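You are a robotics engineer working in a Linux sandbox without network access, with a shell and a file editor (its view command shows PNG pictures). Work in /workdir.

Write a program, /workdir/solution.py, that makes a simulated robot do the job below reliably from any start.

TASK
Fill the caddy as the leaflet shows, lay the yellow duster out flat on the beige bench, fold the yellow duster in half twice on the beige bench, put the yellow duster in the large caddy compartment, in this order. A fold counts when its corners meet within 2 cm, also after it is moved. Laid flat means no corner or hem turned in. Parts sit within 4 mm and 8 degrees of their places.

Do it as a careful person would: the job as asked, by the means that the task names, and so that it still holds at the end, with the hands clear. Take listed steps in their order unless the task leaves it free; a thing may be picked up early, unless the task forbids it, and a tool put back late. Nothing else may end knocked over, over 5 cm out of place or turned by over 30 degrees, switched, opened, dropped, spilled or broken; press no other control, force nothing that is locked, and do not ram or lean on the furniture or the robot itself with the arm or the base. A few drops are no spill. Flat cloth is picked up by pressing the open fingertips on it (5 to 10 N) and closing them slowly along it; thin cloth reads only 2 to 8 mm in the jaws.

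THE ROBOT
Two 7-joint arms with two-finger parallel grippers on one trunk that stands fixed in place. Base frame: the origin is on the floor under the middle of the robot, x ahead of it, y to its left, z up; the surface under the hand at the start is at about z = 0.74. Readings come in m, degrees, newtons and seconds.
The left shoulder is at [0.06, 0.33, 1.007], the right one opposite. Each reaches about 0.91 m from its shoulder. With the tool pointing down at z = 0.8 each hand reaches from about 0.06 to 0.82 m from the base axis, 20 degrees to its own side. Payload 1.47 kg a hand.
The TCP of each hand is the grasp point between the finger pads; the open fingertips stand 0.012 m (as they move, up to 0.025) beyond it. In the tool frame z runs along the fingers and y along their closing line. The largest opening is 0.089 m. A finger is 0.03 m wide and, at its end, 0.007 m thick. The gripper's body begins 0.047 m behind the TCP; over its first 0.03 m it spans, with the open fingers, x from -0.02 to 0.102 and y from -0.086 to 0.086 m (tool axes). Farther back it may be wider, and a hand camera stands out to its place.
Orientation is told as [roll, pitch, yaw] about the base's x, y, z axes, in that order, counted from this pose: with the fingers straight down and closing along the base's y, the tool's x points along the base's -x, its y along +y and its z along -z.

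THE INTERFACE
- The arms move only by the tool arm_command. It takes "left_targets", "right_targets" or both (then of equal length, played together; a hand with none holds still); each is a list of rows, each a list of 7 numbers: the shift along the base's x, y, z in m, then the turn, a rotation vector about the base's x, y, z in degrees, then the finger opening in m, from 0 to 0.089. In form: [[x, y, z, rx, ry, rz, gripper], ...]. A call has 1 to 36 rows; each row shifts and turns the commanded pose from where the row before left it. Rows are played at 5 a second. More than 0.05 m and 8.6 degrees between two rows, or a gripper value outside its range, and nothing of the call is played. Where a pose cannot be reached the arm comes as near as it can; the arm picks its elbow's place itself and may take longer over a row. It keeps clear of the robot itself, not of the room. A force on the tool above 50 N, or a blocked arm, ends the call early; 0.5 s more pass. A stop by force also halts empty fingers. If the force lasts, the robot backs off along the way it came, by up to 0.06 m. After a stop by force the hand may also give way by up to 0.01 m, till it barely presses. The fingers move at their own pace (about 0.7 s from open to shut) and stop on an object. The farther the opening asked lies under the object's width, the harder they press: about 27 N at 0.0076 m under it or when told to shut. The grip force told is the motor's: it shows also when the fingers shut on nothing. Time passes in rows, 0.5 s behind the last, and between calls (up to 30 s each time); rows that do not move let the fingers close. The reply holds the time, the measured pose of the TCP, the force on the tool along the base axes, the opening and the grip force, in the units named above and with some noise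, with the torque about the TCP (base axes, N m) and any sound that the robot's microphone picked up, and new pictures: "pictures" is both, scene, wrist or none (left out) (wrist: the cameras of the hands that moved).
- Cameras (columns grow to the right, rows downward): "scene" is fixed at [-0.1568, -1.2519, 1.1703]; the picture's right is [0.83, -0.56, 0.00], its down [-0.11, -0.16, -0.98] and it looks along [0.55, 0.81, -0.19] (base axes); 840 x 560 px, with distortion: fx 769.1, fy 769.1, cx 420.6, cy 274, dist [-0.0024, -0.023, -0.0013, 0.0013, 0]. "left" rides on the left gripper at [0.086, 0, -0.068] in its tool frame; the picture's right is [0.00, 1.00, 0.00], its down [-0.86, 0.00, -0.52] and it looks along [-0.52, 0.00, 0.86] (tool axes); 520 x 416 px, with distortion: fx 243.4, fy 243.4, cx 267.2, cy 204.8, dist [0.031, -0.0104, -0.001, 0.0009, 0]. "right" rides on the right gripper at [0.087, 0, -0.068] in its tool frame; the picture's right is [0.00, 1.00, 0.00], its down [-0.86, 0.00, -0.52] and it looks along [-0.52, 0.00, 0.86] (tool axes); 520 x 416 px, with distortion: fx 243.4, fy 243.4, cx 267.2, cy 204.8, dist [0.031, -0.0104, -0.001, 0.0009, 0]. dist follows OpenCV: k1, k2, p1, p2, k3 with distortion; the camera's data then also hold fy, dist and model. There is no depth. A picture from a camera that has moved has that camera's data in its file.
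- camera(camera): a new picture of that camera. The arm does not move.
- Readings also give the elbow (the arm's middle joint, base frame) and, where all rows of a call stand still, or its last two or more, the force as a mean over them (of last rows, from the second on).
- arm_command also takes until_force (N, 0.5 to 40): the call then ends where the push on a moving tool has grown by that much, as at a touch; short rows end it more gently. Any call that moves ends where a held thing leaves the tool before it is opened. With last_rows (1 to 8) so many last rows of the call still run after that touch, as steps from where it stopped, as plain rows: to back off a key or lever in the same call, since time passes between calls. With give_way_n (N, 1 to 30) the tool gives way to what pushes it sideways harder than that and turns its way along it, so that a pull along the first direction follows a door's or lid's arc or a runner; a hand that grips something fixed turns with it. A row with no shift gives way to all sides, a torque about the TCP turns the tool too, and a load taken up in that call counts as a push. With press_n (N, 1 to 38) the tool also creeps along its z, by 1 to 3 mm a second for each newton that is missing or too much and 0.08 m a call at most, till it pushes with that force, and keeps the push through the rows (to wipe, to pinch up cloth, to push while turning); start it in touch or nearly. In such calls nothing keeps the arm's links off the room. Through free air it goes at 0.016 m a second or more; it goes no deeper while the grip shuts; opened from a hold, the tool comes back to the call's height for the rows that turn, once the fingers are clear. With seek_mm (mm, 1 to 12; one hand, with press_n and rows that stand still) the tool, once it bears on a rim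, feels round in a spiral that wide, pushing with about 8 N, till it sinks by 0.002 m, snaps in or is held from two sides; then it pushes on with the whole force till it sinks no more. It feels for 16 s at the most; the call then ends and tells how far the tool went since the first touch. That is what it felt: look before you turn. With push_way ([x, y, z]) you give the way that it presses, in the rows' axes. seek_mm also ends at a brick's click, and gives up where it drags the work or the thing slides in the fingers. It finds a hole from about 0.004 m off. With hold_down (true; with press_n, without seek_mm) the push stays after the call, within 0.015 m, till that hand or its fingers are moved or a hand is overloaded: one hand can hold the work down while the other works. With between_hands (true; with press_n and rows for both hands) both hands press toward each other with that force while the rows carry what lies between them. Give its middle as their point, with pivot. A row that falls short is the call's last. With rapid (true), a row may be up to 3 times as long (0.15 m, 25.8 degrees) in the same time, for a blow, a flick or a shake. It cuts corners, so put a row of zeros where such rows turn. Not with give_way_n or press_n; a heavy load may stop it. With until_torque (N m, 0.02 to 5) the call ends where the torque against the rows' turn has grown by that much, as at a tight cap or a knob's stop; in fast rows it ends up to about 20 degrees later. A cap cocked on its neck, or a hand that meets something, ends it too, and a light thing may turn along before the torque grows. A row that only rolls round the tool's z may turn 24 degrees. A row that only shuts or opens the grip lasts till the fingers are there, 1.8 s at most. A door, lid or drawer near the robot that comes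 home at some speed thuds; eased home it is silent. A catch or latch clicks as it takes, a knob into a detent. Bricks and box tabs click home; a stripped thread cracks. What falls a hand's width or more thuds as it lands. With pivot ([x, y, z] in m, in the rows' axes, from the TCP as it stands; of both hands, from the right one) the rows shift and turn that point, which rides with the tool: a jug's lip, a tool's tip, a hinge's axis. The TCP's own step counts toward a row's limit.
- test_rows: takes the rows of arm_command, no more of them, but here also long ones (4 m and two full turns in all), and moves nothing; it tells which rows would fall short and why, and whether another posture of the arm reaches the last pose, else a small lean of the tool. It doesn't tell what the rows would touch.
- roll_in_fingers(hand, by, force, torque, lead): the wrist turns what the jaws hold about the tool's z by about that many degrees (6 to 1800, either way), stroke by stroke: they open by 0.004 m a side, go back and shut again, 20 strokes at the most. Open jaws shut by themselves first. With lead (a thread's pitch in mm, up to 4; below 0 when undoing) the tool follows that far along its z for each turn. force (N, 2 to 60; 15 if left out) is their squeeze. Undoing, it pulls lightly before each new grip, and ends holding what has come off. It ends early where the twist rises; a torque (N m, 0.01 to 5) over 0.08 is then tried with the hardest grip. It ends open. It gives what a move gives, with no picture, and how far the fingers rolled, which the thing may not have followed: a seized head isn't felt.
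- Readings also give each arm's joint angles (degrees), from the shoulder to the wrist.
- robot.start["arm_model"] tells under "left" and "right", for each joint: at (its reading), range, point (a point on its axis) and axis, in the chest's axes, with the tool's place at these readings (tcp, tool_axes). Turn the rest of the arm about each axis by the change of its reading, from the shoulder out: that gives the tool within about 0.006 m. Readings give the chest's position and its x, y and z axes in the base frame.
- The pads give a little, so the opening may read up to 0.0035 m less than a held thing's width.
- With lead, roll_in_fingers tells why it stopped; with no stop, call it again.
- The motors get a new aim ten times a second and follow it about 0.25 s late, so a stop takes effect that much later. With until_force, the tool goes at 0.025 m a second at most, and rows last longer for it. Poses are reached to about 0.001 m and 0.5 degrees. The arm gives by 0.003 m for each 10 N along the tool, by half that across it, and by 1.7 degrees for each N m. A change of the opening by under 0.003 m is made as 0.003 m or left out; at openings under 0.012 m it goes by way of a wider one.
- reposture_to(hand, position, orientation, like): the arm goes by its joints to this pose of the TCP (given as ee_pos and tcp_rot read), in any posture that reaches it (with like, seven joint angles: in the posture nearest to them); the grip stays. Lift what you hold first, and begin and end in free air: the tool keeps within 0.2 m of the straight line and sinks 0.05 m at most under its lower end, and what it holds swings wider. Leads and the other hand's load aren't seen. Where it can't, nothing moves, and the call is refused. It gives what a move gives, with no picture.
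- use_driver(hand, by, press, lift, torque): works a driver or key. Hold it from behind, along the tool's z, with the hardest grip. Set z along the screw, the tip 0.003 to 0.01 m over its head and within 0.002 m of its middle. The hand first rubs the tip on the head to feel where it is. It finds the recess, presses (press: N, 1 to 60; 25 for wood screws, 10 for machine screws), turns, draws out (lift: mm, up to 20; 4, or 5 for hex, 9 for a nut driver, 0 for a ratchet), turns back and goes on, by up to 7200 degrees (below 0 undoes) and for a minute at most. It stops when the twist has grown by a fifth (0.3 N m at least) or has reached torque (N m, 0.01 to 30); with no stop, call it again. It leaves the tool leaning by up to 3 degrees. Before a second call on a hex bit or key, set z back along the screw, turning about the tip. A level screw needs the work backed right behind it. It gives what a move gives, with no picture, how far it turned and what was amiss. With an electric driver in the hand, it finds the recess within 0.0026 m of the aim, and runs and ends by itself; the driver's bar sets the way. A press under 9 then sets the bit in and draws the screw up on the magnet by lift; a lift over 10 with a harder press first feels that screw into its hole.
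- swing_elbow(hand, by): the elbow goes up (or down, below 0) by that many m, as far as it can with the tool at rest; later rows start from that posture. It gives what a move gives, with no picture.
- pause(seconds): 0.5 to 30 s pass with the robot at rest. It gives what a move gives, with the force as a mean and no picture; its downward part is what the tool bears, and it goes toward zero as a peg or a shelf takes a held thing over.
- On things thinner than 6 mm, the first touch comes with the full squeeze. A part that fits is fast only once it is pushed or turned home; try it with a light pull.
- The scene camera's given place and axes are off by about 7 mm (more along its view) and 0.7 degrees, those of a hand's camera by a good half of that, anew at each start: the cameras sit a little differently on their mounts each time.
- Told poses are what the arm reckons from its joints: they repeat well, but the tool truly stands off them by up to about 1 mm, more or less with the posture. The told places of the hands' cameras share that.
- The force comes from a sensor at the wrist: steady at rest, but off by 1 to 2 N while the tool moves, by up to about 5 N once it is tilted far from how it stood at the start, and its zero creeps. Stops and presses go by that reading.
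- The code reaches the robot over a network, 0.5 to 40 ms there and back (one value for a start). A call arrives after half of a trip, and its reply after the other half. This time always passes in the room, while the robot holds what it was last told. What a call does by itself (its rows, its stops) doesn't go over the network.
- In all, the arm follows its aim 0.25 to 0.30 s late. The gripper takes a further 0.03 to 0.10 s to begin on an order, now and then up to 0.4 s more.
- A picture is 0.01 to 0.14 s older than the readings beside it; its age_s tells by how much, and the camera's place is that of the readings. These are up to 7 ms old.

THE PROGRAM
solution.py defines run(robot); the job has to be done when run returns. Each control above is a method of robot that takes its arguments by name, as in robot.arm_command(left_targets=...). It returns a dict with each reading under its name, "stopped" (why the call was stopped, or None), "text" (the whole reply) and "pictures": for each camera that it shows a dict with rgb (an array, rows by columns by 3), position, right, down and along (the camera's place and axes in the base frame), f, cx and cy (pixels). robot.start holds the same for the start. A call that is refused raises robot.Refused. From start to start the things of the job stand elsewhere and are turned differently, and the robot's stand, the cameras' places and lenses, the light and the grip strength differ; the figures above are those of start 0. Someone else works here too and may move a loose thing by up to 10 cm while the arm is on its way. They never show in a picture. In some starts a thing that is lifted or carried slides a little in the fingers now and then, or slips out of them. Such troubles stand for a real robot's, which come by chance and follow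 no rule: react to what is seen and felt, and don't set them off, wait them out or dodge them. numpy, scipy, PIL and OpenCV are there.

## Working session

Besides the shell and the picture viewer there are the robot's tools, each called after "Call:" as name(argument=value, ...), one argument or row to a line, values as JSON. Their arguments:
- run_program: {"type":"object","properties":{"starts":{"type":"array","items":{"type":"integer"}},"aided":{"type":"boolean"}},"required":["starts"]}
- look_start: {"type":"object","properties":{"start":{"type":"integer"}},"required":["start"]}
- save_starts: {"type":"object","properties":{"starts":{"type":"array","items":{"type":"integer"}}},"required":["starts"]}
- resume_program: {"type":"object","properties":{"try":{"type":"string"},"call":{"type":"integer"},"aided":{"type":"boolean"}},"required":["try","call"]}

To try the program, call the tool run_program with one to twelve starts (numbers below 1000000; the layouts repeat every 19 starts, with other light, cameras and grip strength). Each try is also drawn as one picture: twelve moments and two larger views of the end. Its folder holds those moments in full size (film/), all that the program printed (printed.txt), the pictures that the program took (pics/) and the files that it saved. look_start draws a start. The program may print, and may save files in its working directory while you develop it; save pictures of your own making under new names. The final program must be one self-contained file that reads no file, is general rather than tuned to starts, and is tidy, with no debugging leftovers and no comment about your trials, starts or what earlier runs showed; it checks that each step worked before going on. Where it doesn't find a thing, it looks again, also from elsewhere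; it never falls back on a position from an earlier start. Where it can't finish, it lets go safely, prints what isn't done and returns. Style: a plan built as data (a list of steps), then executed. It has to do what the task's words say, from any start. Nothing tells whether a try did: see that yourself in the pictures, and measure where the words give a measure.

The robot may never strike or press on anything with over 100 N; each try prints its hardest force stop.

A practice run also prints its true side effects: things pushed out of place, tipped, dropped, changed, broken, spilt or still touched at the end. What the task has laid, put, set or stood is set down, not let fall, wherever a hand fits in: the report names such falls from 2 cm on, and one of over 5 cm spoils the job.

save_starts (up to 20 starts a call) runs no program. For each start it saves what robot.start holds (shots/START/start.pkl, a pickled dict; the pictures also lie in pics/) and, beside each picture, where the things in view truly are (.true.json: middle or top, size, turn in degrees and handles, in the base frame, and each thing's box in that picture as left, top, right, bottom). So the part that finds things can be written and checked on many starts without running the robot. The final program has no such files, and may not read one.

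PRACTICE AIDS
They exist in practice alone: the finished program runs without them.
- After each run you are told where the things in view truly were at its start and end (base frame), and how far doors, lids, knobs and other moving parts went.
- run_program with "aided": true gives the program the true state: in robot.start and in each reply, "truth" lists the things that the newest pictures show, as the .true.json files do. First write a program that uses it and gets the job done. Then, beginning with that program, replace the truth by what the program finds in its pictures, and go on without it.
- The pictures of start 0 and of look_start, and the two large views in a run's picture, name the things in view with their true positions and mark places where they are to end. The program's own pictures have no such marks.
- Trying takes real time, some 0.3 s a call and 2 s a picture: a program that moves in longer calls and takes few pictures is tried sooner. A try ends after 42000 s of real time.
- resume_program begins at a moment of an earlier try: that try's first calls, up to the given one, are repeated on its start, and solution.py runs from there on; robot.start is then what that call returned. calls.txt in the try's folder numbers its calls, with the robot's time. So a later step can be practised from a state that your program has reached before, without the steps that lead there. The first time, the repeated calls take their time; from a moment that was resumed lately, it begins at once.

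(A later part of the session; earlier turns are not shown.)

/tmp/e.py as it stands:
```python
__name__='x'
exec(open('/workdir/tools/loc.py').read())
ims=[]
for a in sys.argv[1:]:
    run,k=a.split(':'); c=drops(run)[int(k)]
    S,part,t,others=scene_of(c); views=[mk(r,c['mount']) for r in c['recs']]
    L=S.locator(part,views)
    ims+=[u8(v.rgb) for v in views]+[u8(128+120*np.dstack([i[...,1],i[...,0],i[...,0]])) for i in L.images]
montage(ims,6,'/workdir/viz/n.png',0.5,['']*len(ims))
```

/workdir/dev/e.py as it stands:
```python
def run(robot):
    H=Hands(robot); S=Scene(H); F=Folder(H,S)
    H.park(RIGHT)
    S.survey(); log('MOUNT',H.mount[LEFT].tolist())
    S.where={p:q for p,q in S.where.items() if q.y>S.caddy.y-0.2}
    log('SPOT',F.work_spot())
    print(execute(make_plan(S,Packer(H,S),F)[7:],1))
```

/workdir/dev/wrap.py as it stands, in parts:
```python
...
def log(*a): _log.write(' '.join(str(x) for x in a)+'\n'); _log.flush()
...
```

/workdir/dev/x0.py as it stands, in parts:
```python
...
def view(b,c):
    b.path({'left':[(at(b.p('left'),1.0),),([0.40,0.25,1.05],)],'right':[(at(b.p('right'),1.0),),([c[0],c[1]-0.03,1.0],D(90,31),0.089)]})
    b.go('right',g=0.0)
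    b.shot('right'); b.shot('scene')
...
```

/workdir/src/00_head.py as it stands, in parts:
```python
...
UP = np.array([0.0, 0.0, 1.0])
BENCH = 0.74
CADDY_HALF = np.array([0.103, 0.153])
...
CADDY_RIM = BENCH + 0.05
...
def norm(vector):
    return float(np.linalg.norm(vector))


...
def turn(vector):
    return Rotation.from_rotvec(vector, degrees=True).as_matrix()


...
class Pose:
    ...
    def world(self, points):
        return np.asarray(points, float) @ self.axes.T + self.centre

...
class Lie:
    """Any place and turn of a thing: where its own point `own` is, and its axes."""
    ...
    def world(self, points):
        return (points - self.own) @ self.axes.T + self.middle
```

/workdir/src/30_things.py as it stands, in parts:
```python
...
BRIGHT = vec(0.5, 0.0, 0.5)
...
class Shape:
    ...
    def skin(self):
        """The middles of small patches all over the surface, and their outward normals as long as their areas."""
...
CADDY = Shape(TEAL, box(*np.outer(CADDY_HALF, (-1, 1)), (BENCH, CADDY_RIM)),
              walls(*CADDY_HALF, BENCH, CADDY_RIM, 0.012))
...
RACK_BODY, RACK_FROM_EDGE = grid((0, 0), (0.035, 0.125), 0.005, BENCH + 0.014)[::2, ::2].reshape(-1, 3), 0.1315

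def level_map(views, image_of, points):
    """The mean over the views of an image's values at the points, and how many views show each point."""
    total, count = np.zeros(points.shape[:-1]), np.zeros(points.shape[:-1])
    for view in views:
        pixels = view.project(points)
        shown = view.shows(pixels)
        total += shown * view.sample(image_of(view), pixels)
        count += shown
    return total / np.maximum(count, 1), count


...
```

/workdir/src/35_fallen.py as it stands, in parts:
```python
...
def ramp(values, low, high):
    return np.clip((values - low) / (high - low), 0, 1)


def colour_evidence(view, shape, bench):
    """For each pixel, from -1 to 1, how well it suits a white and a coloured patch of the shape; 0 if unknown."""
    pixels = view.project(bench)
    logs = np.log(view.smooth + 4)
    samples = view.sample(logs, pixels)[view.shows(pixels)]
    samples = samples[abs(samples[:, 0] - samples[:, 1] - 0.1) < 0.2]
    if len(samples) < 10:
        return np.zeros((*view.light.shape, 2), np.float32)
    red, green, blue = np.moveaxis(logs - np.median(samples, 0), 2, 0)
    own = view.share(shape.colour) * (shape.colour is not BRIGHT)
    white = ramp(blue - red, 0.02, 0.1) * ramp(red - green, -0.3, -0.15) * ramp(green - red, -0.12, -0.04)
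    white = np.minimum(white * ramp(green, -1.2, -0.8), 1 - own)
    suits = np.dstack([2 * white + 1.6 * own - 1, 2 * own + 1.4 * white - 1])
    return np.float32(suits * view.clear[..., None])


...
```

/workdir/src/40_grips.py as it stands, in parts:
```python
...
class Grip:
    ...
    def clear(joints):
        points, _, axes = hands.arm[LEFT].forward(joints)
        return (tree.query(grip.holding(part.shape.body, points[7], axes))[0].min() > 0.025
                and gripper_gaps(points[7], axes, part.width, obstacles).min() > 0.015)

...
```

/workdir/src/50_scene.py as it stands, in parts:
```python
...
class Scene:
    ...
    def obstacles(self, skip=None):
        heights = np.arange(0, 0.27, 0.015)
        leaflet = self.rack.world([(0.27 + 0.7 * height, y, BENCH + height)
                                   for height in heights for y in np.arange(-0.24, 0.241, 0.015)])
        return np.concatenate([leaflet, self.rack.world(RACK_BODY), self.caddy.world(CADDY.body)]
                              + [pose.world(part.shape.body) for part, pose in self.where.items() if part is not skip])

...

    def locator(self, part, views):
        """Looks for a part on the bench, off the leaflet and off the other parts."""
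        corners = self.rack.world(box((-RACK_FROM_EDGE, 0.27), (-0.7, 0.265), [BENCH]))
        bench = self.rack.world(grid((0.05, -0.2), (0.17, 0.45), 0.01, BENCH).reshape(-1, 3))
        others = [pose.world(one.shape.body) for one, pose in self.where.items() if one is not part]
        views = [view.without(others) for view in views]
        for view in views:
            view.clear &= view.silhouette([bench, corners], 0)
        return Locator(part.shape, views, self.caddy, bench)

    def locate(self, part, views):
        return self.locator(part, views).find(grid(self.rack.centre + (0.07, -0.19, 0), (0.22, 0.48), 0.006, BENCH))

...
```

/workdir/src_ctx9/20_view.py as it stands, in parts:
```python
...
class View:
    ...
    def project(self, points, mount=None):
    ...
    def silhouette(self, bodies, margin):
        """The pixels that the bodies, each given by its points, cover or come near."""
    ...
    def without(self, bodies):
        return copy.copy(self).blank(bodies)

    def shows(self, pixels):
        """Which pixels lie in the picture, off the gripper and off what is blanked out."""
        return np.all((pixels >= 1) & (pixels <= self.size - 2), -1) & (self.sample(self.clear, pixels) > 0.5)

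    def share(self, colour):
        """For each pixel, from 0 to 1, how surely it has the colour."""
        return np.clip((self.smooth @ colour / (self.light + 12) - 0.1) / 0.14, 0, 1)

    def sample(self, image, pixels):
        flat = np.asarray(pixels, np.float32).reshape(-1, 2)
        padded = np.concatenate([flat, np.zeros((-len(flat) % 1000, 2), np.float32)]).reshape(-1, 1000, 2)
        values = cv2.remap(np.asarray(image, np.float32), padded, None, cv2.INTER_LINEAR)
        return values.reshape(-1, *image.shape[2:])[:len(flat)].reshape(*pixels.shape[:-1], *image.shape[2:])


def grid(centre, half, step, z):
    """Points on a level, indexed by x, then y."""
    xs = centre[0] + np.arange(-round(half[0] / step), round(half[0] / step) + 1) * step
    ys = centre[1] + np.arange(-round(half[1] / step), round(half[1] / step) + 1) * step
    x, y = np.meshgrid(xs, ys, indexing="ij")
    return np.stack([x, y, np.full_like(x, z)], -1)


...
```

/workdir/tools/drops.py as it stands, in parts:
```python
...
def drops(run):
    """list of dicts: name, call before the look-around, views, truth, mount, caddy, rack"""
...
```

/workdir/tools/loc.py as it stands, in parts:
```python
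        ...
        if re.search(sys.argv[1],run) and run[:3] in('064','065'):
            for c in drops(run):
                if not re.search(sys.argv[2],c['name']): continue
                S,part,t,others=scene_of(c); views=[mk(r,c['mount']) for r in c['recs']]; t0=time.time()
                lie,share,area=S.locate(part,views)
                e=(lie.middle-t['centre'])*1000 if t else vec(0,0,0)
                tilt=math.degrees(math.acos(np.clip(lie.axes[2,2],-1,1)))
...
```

View /workdir/viz/n.png

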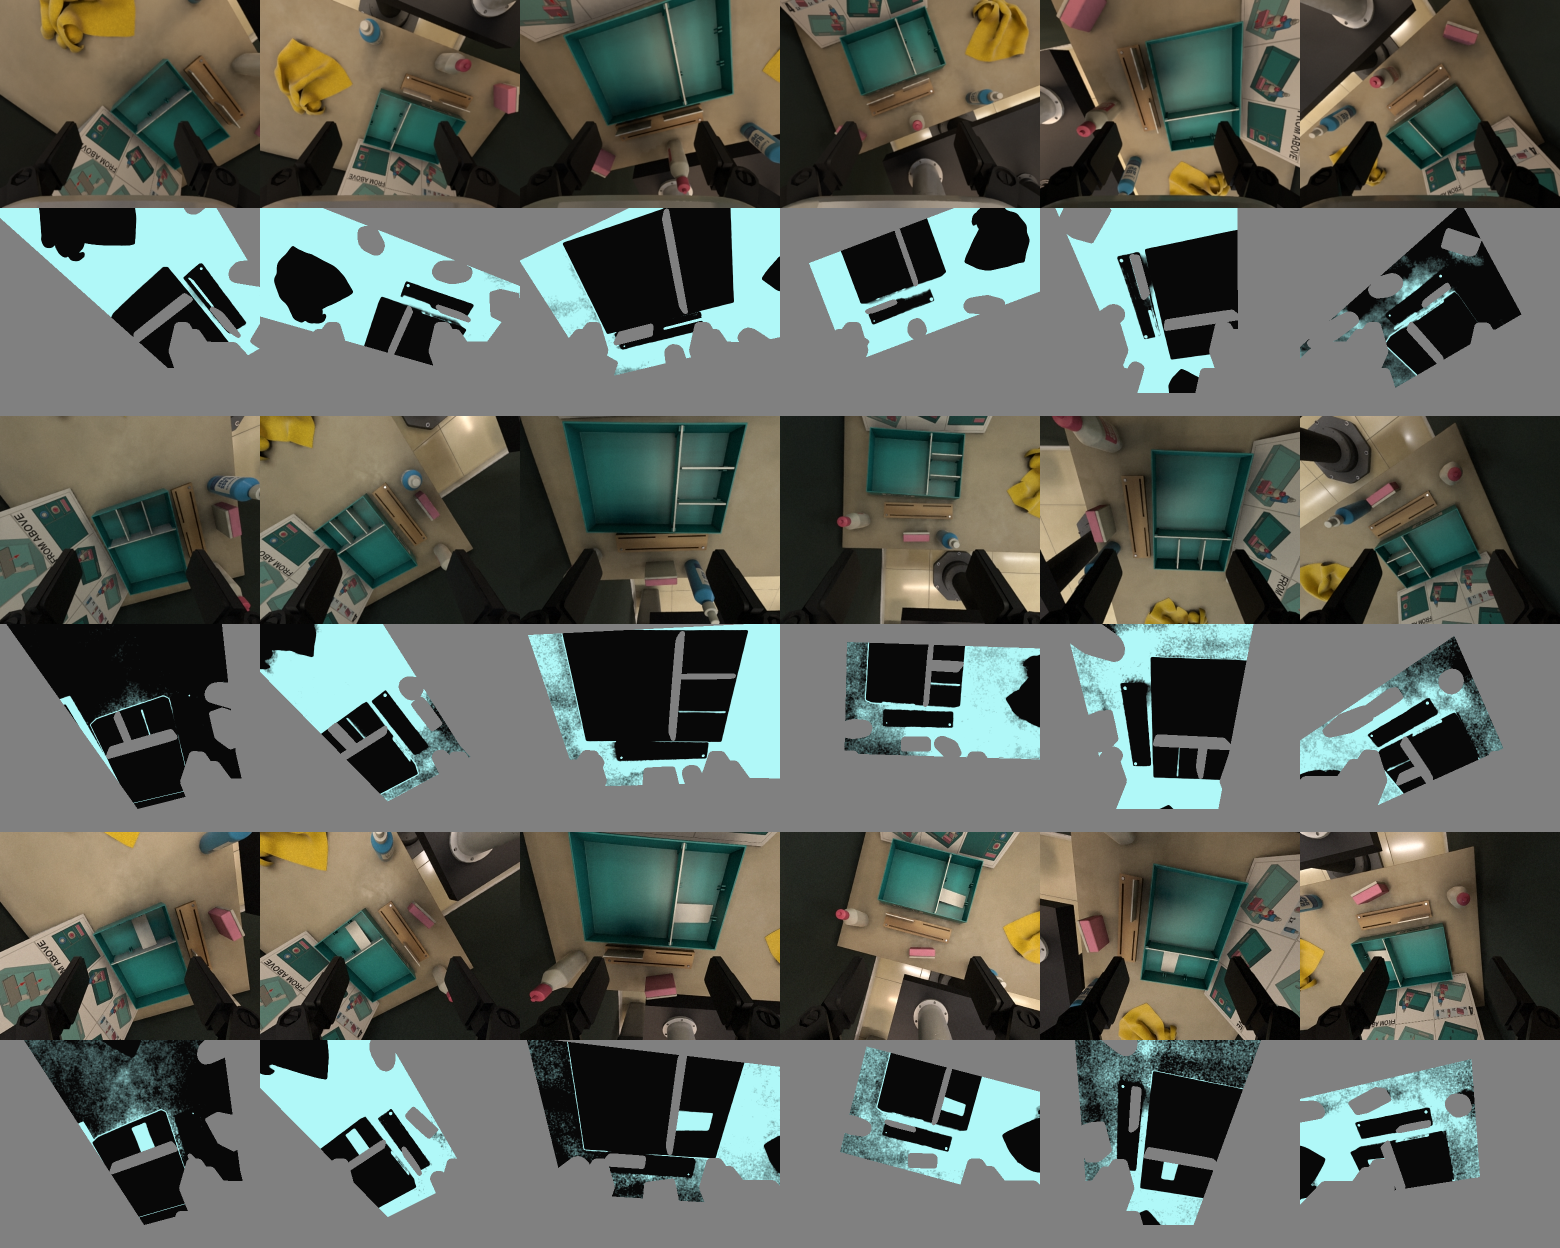

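```bash
cd /workdir && python - <<'E'
p='src/35_fallen.py'; s=open(p).read()
a=s.index("    pixels = view.project(bench)"); b=s.index("    suits = np.dstack")
s=s[:a]+'''    pixels = view.project(bench)
    tints = np.log(view.smooth + 4) @ np.array([(1, -1, 0), (-1, 0, 1), (0, 1, 0)]).T
    samples = view.sample(tints, pixels)[view.shows(pixels)]
    samples = samples[(abs(samples[:, 0] - 0.1) < 0.16) & (abs(samples[:, 0] + samples[:, 1] + 0.22) < 0.14)]
    if len(samples) < 10:
        return np.zeros((*view.light.shape, 2), np.float32)
    redder, bluer, brighter = np.moveaxis(tints - np.median(samples, 0), 2, 0)
    own = view.share(shape.colour) * (shape.colour is not BRIGHT)
    white = ramp(bluer, 0.03, 0.11) * ramp(redder, -0.3, -0.15) * ramp(redder, 0.12, 0.04) * ramp(brighter, -1.2, -0.8)
    white = np.minimum(white, 1 - own)
'''+s[b:]
open(p,'w').write(s)
E
python /tmp/e.py 064_start120:0 064_start124:0 064_start128:0; python tools/loc.py '06[45]' '.'
```

```text
120 far short d [ 319.7 -111.9   15.6] tilt 36/10 share 0.00 area 0 1s []
120 sponge      [-17.3  -1.    8.8] tilt 12/101 share 0.59 area 76 2s []
120 glass spray [-8.1 -3.4 -0.3] tilt 98/90 share 0.70 area 108 1s ['spong']
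121 far short d [ 3.4 -3.6 -8.3] tilt 83/90 share 0.98 area 200 1s []
121 sponge      [ 436.1 -229.6  767.2] tilt 125/90 share 0.56 area 87 2s []
121 cream clean [-1.5  0.1 -0.4] tilt 59/57 share 0.91 area 199 1s ['spong']
121 glass spray [ 0.8 -3.5 -2.2] tilt 90/90 share 0.84 area 187 1s ['spong', 'cream']
122 long divide [ 0.4 -0.7 -0.2] tilt 86/90 share 0.98 area 454 2s []
122 sponge      [-0.9 -0.9 -0.5] tilt 96/101 share 0.89 area 209 2s ['long ']
122 cream clean [541.5  63.3 737.5] tilt 90/90 share 0.69 area 213 1s ['long ', 'spong']
122 glass spray [ 1.7 -6.9  0.4] tilt 102/90 share 0.78 area 141 2s ['long ', 'spong', 'cream']
123 near short  [-72.5 138.8 -15.1] tilt 178/12 share 0.50 area 11 1s []
123 sponge      [ 1.8 -1.6  0.8] tilt 93/90 share 0.87 area 245 1s []
123 cream clean [ 3.3 -0.4 -0.3] tilt 94/90 share 0.90 area 283 1s ['spong']
123 glass spray [-2.1 -1.5 -0.4] tilt 91/90 share 0.93 area 198 2s ['spong', 'cream']
124 near short  [157.8 -55.6  41.8] tilt 132/0 share 0.99 area 17 1s []
124 sponge      [  3.5 -12.2  56.9] tilt 61/0 share 0.40 area 32 2s []
124 cream clean [-0.3  3.5  1. ] tilt 91/90 share 0.68 area 106 1s []
124 glass spray [-0.  -2.4 -0.5] tilt 70/71 share 0.89 area 223 1s ['cream']
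125 long divide [121.1 -72.4  -3.8] tilt 81/14 share 0.80 area 4 2s []
125 sponge      [ 0.4  1.  33.4] tilt 74/0 share 0.24 area 31 2s ['long ']
125 cream clean [ 2.8 -0.9 -1.3] tilt 96/90 share 0.77 area 228 1s ['long ']
125 glass spray [-1.1  0.1 12.5] tilt 3/0 share 0.60 area 63 2s ['long ', 'cream']
126 near short  [-2.9  0.7  3.5] tilt 8/12 share 0.22 area 12 1s []
126 sponge      [ 0.2 -1.2  1.9] tilt 92/90 share 0.79 area 206 2s []
126 cream clean [ 109.2 -315.    -0.3] tilt 90/90 share 0.50 area 128 1s ['spong']
126 glass spray [3.4 1.4 0.6] tilt 93/90 share 0.97 area 108 2s ['spong', 'cream']
127 near short  [-71.9 142.  -13.5] tilt 174/11 share 0.48 area 10 1s []
127 sponge      [-3.2 -0.2  5.3] tilt 10/0 share 0.77 area 77 2s []
127 cream clean [-1.3  1.7  0.4] tilt 6/0 share 0.67 area 28 2s []
127 glass spray [-3.1 -1.7  0.1] tilt 90/90 share 0.97 area 161 1s ['spong']
128 far short d [ 1.8  3.5 -5.8] tilt 86/90 share 0.99 area 159 1s []
128 sponge      [ 1.9 -2.5 16.4] tilt 151/90 share 0.95 area 92 1s []
128 cream clean [ 877.5 -329.5  740.8] tilt 102/90 share 0.39 area 73 1s ['spong']
129 long divide [201.2   5.3   4.8] tilt 144/0 share 0.00 area 0 2s []
129 sponge      [-1.1 -0.1 -1.5] tilt 47/50 share 0.95 area 235 2s []
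129 cream clean [  70.8 -250.8   32.4] tilt 57/90 share 0.49 area 124 1s ['spong']
129 glass spray [ 5.9 -4.4 -2.8] tilt 90/90 share 0.61 area 83 1s ['spong', 'cream']
130 far short d [-0.7  0.3  0.8] tilt 111/118 share 0.95 area 170 1s []
130 sponge      [-0.4  6.9  5.6] tilt 175/0 share 0.78 area 62 1s []
130 cream clean [-3.2  1.2 -0.7] tilt 103/102 share 0.81 area 148 1s []
130 glass spray [-225.6  503.7  751.3] tilt 86/90 share 0.51 area 42 1s ['cream']
131 long divide [ 1.   0.1 -2.9] tilt 66/121 share 0.97 area 431 2s []
131 sponge      [-2.8 -0.8  3.3] tilt 89/90 share 0.91 area 196 1s ['long ']
131 cream clean [ 230.8 -124.5  -48.6] tilt 90/0 share 0.68 area 212 1s ['long ', 'spong']
131 glass spray [237.2 302.1  -2.5] tilt 90/91 share 0.63 area 111 2s ['long ', 'spong']
132 sponge      [-0.4  0.9  2.3] tilt 71/0 share 0.73 area 121 2s []
132 cream clean [ 1.6 -0.8 -5.6] tilt 54/56 share 0.93 area 192 1s []
132 glass spray [762.4  94.4 732.6] tilt 51/90 share 0.77 area 65 1s ['cream']
134 sponge      [ 1.5  7.4 16.6] tilt 145/0 share 0.61 area 66 2s []
134 cream clean [0.4 0.3 2.7] tilt 1/0 share 0.34 area 23 1s []
135 sponge      [-0.6  0.8 -1.3] tilt 103/80 share 0.86 area 249 1s []
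135 cream clean [ 1.6 -4.1 -2.1] tilt 60/62 share 0.87 area 140 1s ['spong']
135 glass spray [ 1.4 -5.9  2.1] tilt 98/90 share 0.89 area 203 1s ['spong', 'cream']
136 sponge      [0.7 0.1 1.3] tilt 2/0 share 0.84 area 148 1s []
136 cream clean [-1.  -1.5  1.5] tilt 21/21 share 0.70 area 79 1s []
136 glass spray [ 3.3 -0.5  1.4] tilt 92/96 share 0.91 area 85 1s []
138 sponge      [ 0.5 -2.4 22.2] tilt 83/0 share 0.36 area 34 1s []
138 cream clean [ 5.9 -6.2  6.7] tilt 12/0 share 0.34 area 33 1s []
138 glass spray [ 0.   0.6 -0.5] tilt 95/96 share 0.82 area 135 1s []
139 sponge      [0.8 0.9 0.5] tilt 1/0 share 0.69 area 138 1s []
139 cream clean [-13.8  -5.6  -0.5] tilt 102/90 share 0.70 area 59 1s []
139 glass spray [-166.6  168.4  -43.4] tilt 82/0 share 0.88 area 38 1s ['cream']
140 sponge      [1.3 3.9 9.3] tilt 12/0 share 0.65 area 81 2s []
140 cream clean [ 4.9 -5.3  2.9] tilt 11/0 share 0.33 area 34 1s []
140 glass spray [-48.6  -9.6   0.3] tilt 96/90 share 0.85 area 26 2s []
141 near short  [ 1.2  0.2 10.9] tilt 99/61 share 0.93 area 153 1s []
```

View /workdir/viz/n.png

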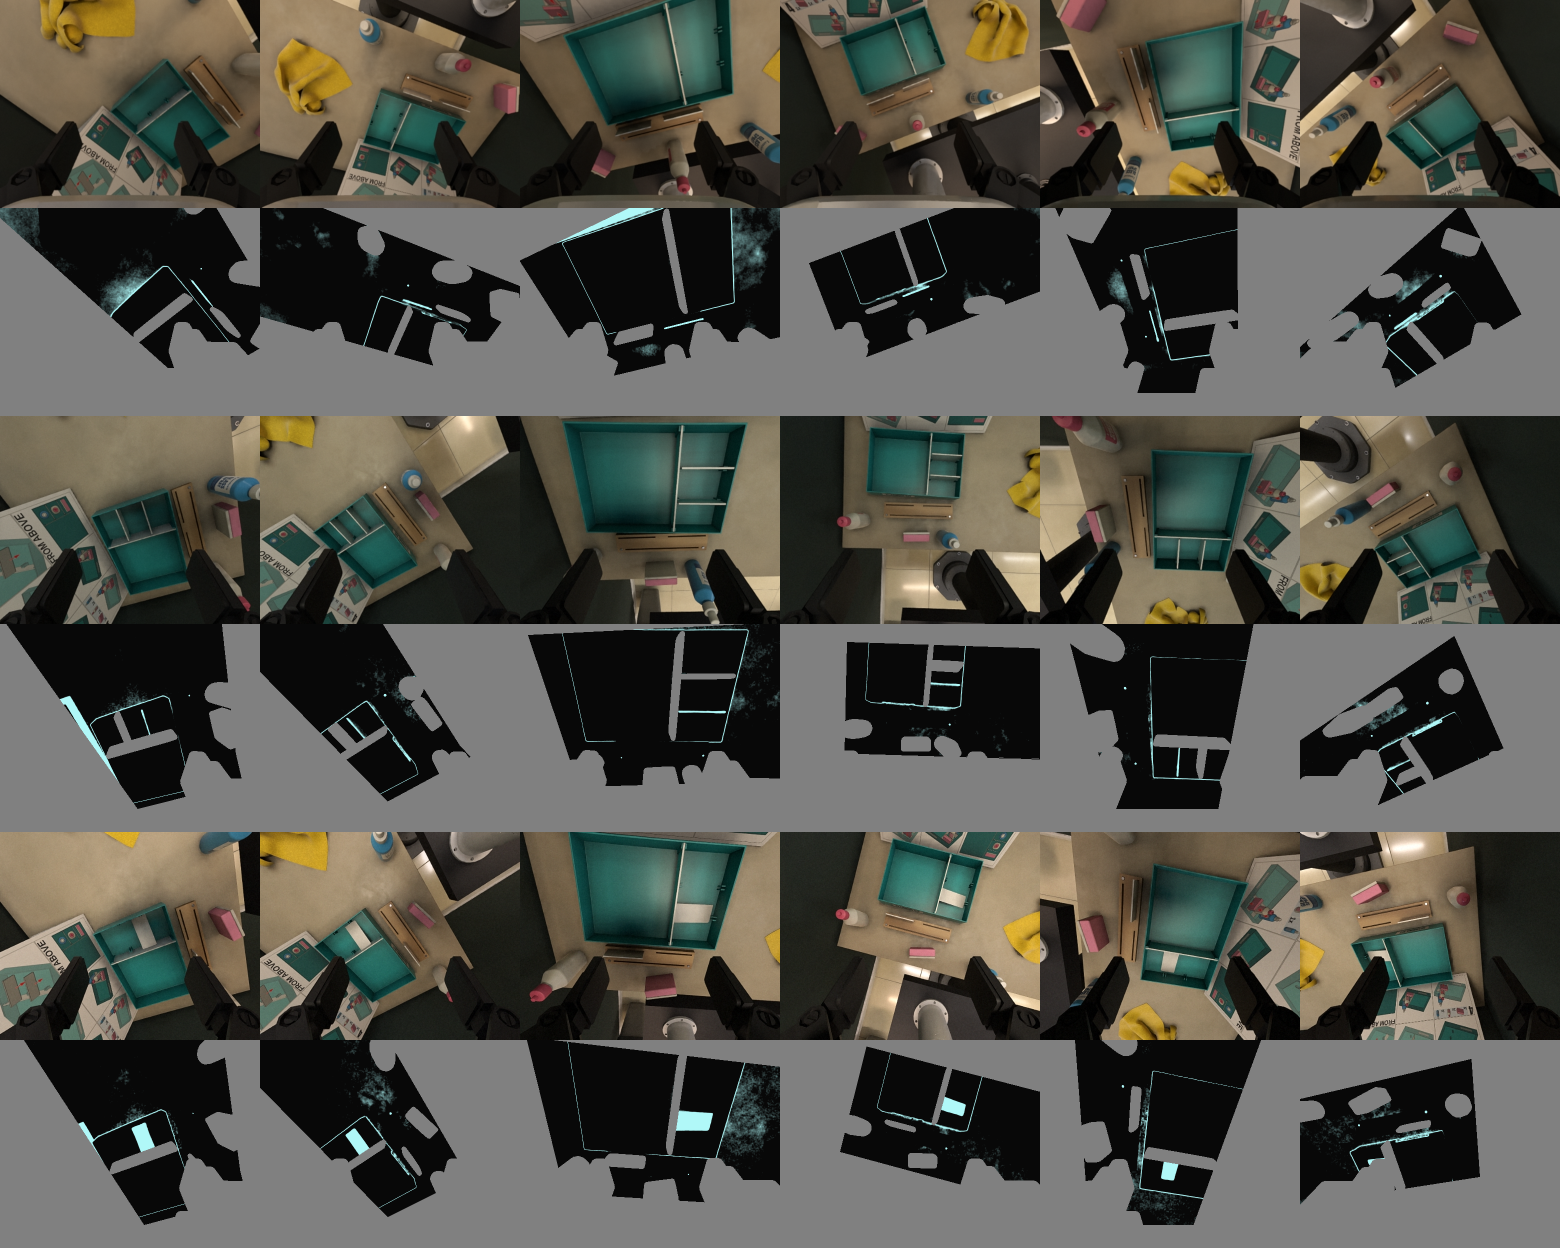

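```bash
cd /workdir && cat > src/35_fallen.py <<'E'


# ---------------------------------------------------------------- finding a fallen part

def ramp(values, low, high):
    return np.clip((values - low) / (high - low), 0, 1)


def whiteness(view, bench):
    """For each pixel, from 0 to 1, how surely it is white; `bench` are points that mostly lie on bare bench."""
    pixels = view.project(bench)
    tints = np.log(view.smooth + 4) @ np.array([(1, -1, 0), (-1, 0, 1), (0, 1, 0)], np.float32).T
    samples = view.sample(tints, pixels)[view.shows(pixels)]
    samples = samples[(abs(samples[:, 0] - 0.1) < 0.16) & (abs(samples[:, 0] + samples[:, 1] + 0.22) < 0.14)]
    redder, bluer, brighter = np.moveaxis(tints - np.median([*samples, (0.1, -0.32, 4.7)], 0), 2, 0)
    bright = np.float32(ramp(bluer, 0.03, 0.11) * ramp(redder, 0.12, 0.04) * ramp(brighter, -1.2, -0.8))
    core, disc = np.float32(bright * ramp(redder, -0.3, -0.15)), np.ones((3, 3), np.uint8)
    ridges = ramp(cv2.morphologyEx(tints[..., 2], cv2.MORPH_TOPHAT, disc, iterations=4), 0.05, 0.15)
    core = np.maximum(cv2.morphologyEx(core, cv2.MORPH_OPEN, disc, iterations=2), core * ridges)
    return np.minimum(cv2.dilate(core, disc), bright * ramp(redder, -0.6, -0.3))


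class Locator:
    """Finds how a part lies by laying its surface over its colours in several views."""

    def __init__(self, shape, views, caddy, bench):
        self.shape, self.views, self.caddy = shape, views, caddy
        self.images = [self.evidence(view, bench) for view in views]
        self.points, self.normals = shape.skin()
        self.white = shape.white(self.points[:, 0], self.points[:, 2])
        self.random = np.random.default_rng(0)

    def evidence(self, view, bench):
        """For each pixel: how white it is, how much it has the shape's own colour, and how much neither."""
        over_bench = view.silhouette([bench], 0)
        own = view.share(self.shape.colour) * (self.shape.colour is not BRIGHT)
        white = np.minimum(whiteness(view, bench), 1 - own)
        rest = (1 - white - own) * np.where(self.shape.colour is BRIGHT, over_bench, 1)
        return np.float32(np.dstack([white * over_bench, own, rest]) * view.clear[..., None])

    def behind_caddy(self, points, eye):
        local, eye = self.caddy.local(points), self.caddy.local(eye)
        at_rim = local + (eye - local) * np.maximum((CADDY_RIM - local[..., 2:]) / (eye[2] - local[..., 2:]), 0)
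        return np.all(abs(local[..., :2]) < CADDY_HALF, -1) != np.all(abs(at_rim[..., :2]) < CADDY_HALF, -1)

    def scores(self, middles, turns, images, every=1):
        """For each lie, the areas seen in right and in wrong colours. Upright faces mirror the colours round them."""
        points = (self.points[::every] - self.shape.middle) @ turns.transpose(0, 2, 1) + middles[:, None]
        normals, right, wrong = self.normals[::every] @ turns.transpose(0, 2, 1), 1e-9, 0.0
        lit = ramp(normals[..., 2] / np.linalg.norm(normals, axis=2), 0.1, 0.6)
        is_white = self.white[::every]
        for view, image in zip(self.views, images):
            sight = view.eye - middles
            areas = np.maximum(normals @ sight[..., None], 0)[..., 0] / np.linalg.norm(sight, axis=1)[:, None]
            areas[self.behind_caddy(points, view.eye)] = 0
            white, own, rest = np.moveaxis(view.sample(image, view.project(points)), 2, 0)
            right = right + (areas * np.where(is_white, white + 0.6 * own, own + 0.3 * white)).sum(1)
            wrong = wrong + (areas * rest * np.maximum(lit, np.where(is_white, 0.05, 0.5))).sum(1)
        return right, wrong + (right + wrong) * np.maximum(BENCH - 0.001 - points[..., 2].min(1), 0) / 0.03

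    def seeds(self, region):
        """Places in the region, the more of them where all views show the part's colours."""
        points = np.array([region + UP * height for height in np.arange(0.005, 0.1, 0.01)])
        suits = np.array([view.sample(cv2.dilate(image @ np.float32((1, 1, -1)), None), view.project(points))
                          * ~self.behind_caddy(points, view.eye) for view, image in zip(self.views, self.images)])
        chance = ndimage.gaussian_filter(np.maximum(suits.sum(0) - 1, 0), (0.5, 1.5, 1.5)).ravel() ** 3 + 1e-12
        return points.reshape(-1, 3)[self.random.choice(len(chance), 2000, p=chance / chance.sum())]

    def improve(self, middles, turns, stages):
        """Keeps the best lies and tries small changes of each, stage by stage (how many kept, size of change)."""
        for kept, size in stages:
            images = [cv2.GaussianBlur(image, (0, 0), max(400 * size, 0.8)) for image in self.images]
            every = 5 if size > 0.004 else 1

            def merit(middles, turns):
                right, wrong = self.scores(middles, turns, images, every)
                return right - wrong * min(0.002 / size, 1)

            best = np.argsort(-merit(middles, turns))[:kept]
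            middles, turns, tries = middles[best], turns[best], np.arange(len(best)) * 24
            for _ in range(12):
                steps = self.random.normal(size=(len(tries) * 24, 6)) * 2 * size
                steps *= self.random.random(steps.shape) ** 2
                spins = turn(steps[:, 3:] * 1500)
                steps[tries], spins[tries], spins[tries + 1] = 0, np.eye(3), np.diag([1.0, -1, -1])
                middles, turns = np.repeat(middles, 24, 0) + steps[:, :3], np.repeat(turns, 24, 0) @ spins
                best = tries + merit(middles, turns).reshape(-1, 24).argmax(1)
                middles, turns = middles[best], turns[best]
        right, wrong = self.scores(middles, turns, images)
        best = np.argmax(right - wrong)
        return Lie(middles[best], turns[best], self.shape.middle), right[best] / (right + wrong)[best], right[best]

    def find(self, region):
        """The best lie, the share of the seen surface that bears it out, and that surface's area."""
        middles = self.seeds(region)
        turns = Rotation.from_quat(self.random.normal(size=(len(middles), 4))).as_matrix()
        return self.improve(middles, turns, ((32, 0.012), (16, 0.006), (6, 0.003), (3, 0.0015), (2, 0.0008)))

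    def refine(self, lie):
        middles, turns = np.array([lie.middle] * 3), np.array([lie.axes] * 3)
        return self.improve(middles, turns, ((3, 0.003), (3, 0.0015), (2, 0.0008)))
E
python - <<'E'
p='/workdir/src/50_scene.py'; s=open(p).read()
a=s.index("    def locator("); b=s.index("    def locate(")
s=s[:a]+'''    def locator(self, part, views):
        """Looks for a part on the bench, off the leaflet and off the other parts."""
        bench = self.rack.world(grid((0.065, -0.22), (0.195, 0.48), 0.015, BENCH).reshape(-1, 3))
        others = [pose.world(one.shape.body) for one, pose in self.where.items() if one is not part]
        return Locator(part.shape, [view.without([self.rack.world(LEAFLET), *others]) for view in views], self.caddy,
                       bench)

'''+s[b:]
s=s.replace('''        heights = np.arange(0, 0.27, 0.015)
        leaflet = self.rack.world([(0.27 + 0.7 * height, y, BENCH + height)
                                   for height in heights for y in np.arange(-0.24, 0.241, 0.015)])
        return np.concatenate([leaflet, self.rack.world(RACK_BODY), self.caddy.world(CADDY.body)]''','''        return np.concatenate([self.rack.world(LEAFLET), self.rack.world(RACK_BODY), self.caddy.world(CADDY.body)]''')
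open(p,'w').write(s)
p='/workdir/src/30_things.py'; s=open(p).read()
s=s.replace('''

def level_map(''','''LEAFLET = np.array([(0.27 + 0.7 * height, y, BENCH + height)
                    for height in np.arange(0, 0.27, 0.015) for y in np.arange(-0.24, 0.241, 0.015)])


def level_map(''',1).replace("0.1315\n\nLEAFLET","0.1315\nLEAFLET")
open(p,'w').write(s)
p='/workdir/tools/loc.py'; s=open(p).read()
s=s.replace("            for c in drops(run):\n","            old={}\n            for c in drops(run):\n")
s=s.replace("t0=time.time()\n","t0=time.time()\n                S.where.update({o:old[o] for o in others if o in old})\n")
s=s.replace("                e=(lie","                if area>40e-4: old[part]=lie\n                e=(lie")
open(p,'w').write(s)
E
sed -n 52,58p src/30_things.py; python tools/loc.py '06[45]' '.'
```

```text
              walls(*CADDY_HALF, BENCH, CADDY_RIM, 0.012))
LONG_DIVIDER, SHORT_DIVIDER = divider(0.199), divider(0.097)
SPONGE = Shape(PINK, box((-0.015, 0.008), (-0.042, 0.042), [BENCH + 0.06]), walls(0.015, 0.042, BENCH, BENCH + 0.06),
               lambda x, z: x > 0.008)
CREAM = bottle(PINK, rings((0.014, 0.113), (0.014, 0.133)), lambda x, z: z < BENCH + 0.113,
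               (0.025, 0.083), (0.014, 0.113), (0.014, 0.134), (0.004, 0.142))
SPRAY = bottle(BLUE, rings((0.023, 0.087), (0.023, 0.098), (0.013, 0.115)), lambda x, z: z > BENCH + 0.115,
120 far short d [ 6.   1.2 30. ] tilt 10/10 share 0.77 area 38 2s []
120 sponge      [-1.9  2.3 -0.5] tilt 99/101 share 0.95 area 138 3s []
120 glass spray [-5.9  0.  -1.1] tilt 91/90 share 0.80 area 149 2s ['spong']
121 far short d [ 4.3 -4.1 -9.5] tilt 78/90 share 0.99 area 214 2s []
121 sponge      [ 450.2 -243.   739.2] tilt 90/90 share 0.80 area 216 3s []
121 cream clean [-0.8 -0.9 -1.1] tilt 59/57 share 0.96 area 232 2s ['spong']
121 glass spray [ 3.3 -1.  -1.4] tilt 90/90 share 0.90 area 227 2s ['spong', 'cream']
122 long divide [ 0.6 -0.5  0.8] tilt 86/90 share 0.99 area 485 4s []
122 sponge      [-0.7 -0.9 -0.3] tilt 97/101 share 0.93 area 252 3s ['long ']
122 cream clean [495.4  41.3 813.3] tilt 7/90 share 0.52 area 33 3s ['long ', 'spong']
122 glass spray [ 1.4 -5.6  1. ] tilt 100/90 share 0.83 area 188 3s ['long ', 'spong', 'cream']
123 near short  [-1.8 -0.7  5.5] tilt 10/12 share 0.89 area 35 2s []
123 sponge      [ 1.2 -0.6  0.1] tilt 88/90 share 0.96 area 276 2s []
123 cream clean [ 2.5 -0.3 -0. ] tilt 92/90 share 0.98 area 321 2s ['spong']
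123 glass spray [-1.7  1.2 -1.1] tilt 90/90 share 0.91 area 234 2s ['spong', 'cream']
124 near short  [-1.3 -2.3  5.8] tilt 176/0 share 0.89 area 37 2s []
124 sponge      [ 0.7  0.6 -0.8] tilt 180/0 share 0.87 area 133 3s []
124 cream clean [ 0.4 -2.6 -0.2] tilt 92/90 share 0.82 area 153 2s []
124 glass spray [ 3.  -1.6 -1. ] tilt 72/71 share 0.92 area 258 3s ['cream']
125 long divide [-0.8 -0.4  2. ] tilt 13/14 share 0.88 area 69 4s []
125 sponge      [ 0.6 -0.3  0. ] tilt 2/0 share 0.88 area 147 3s ['long ']
125 cream clean [ 1.  -0.7  1. ] tilt 95/90 share 0.96 area 287 3s ['long ']
125 glass spray [-1.  -1.1  6.4] tilt 4/0 share 0.81 area 100 2s ['long ', 'cream']
126 near short  [-3.4  0.4 -0.2] tilt 7/12 share 0.89 area 46 2s []
126 sponge      [ 1.4 -1.  -0.3] tilt 92/90 share 0.93 area 248 3s []
126 cream clean [ 1.7 -0.6  0.8] tilt 92/90 share 0.80 area 143 3s ['spong']
126 glass spray [ 2.6  1.7 -0.2] tilt 95/90 share 0.96 area 142 2s ['spong', 'cream']
127 near short  [-2.3 -2.6  5.1] tilt 11/11 share 0.89 area 29 2s []
127 sponge      [-2.8 -1.3  0.8] tilt 2/0 share 0.88 area 170 3s []
127 cream clean [-1.2  2.4 -0.2] tilt 1/0 share 0.91 area 53 2s []
127 glass spray [-1.8 -1.  -1.1] tilt 90/90 share 0.95 area 281 2s ['spong']
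128 far short d [  2.5  -0.3 -10.8] tilt 96/90 share 0.99 area 172 2s []
128 sponge      [-1.3 -0.4 -0.1] tilt 88/90 share 0.97 area 304 3s []
128 cream clean [ 877.  -324.1  740.7] tilt 94/90 share 0.76 area 154 3s ['spong']
129 long divide [-9.2  0.8  3.6] tilt 178/0 share 0.81 area 58 4s []
129 sponge      [-1.3 -0.3 -1.8] tilt 47/50 share 0.92 area 267 3s []
129 cream clean [-2.5 -0.6  2.9] tilt 94/90 share 0.79 area 93 2s ['spong']
129 glass spray [ 4.7 -2.4 -1.6] tilt 90/90 share 0.79 area 143 2s ['spong', 'cream']
130 far short d [0.4 0.6 1.4] tilt 104/118 share 0.97 area 188 2s []
130 sponge      [  18.3 -290.8  -15.5] tilt 91/0 share 0.69 area 163 3s []
130 cream clean [-2.3  0.9 -0.7] tilt 103/102 share 0.92 area 203 2s []
130 glass spray [-94.5 355.  738.9] tilt 90/90 share 0.41 area 64 2s ['cream']
131 long divide [ 0.1  0.8 -3.9] tilt 106/121 share 0.99 area 469 4s []
131 sponge      [-1.5 -0.3 -0.7] tilt 90/90 share 0.95 area 274 3s ['long ']
131 cream clean [-0.9 -0.8  2.5] tilt 1/0 share 0.89 area 98 2s ['long ', 'spong']
131 glass spray [-2.6 -3.1 -1.2] tilt 91/91 share 0.88 area 68 3s ['long ', 'spong']
132 sponge      [-1.3 -0.2  0.4] tilt 179/0 share 0.90 area 191 3s []
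132 cream clean [ 2.1 -2.3 -6.9] tilt 57/56 share 0.97 area 209 2s []
132 glass spray [411.5  12.7 814.7] tilt 155/90 share 0.94 area 1 2s ['cream']
134 sponge      [ 4.6 -2.4 -2.5] tilt 172/0 share 0.87 area 112 2s []
134 cream clean [0.7 0.8 2.6] tilt 2/0 share 0.93 area 59 2s []
135 sponge      [-0.7  0.8 -2.8] tilt 82/80 share 0.94 area 291 3s []
135 cream clean [ 1.2 -4.6 -2.3] tilt 60/62 share 0.89 area 167 2s ['spong']
135 glass spray [ 1.2 -4.   0.2] tilt 96/90 share 0.90 area 235 2s ['spong', 'cream']
136 sponge      [0.7 0.2 0.7] tilt 2/0 share 0.93 area 183 3s []
136 cream clean [-1.1 -2.8  0.5] tilt 21/21 share 0.96 area 112 2s []
136 glass spray [ 1.9  0.5 -1.6] tilt 95/96 share 0.92 area 90 2s []
138 sponge      [ 0.8 -0.2  1.2] tilt 177/0 share 0.85 area 102 2s []
138 cream clean [ 0.7 -5.3  0.1] tilt 5/0 share 0.94 area 90 2s []
138 glass spray [-0.3  2.1 -1.5] tilt 96/96 share 0.88 area 176 2s []
139 sponge      [ 1.1  1.  -0.2] tilt 179/0 share 0.93 area 189 2s []
139 cream clean [-2.8 -1.2  0.3] tilt 92/90 share 0.89 area 124 2s []
139 glass spray [ 0.2 -1.4  0.8] tilt 2/0 share 0.74 area 76 2s ['cream']
140 sponge      [ 4.4 -2.1 -1.3] tilt 8/0 share 0.89 area 123 2s []
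140 cream clean [ 1.3 -7.  -1.3] tilt 6/0 share 0.94 area 88 2s []
140 glass spray [-49.4  -3.5   3.9] tilt 99/90 share 0.93 area 34 2s []
141 near short  [ 1.3 -0.2  9.3] tilt 95/61 share 0.95 area 178 2s []
```

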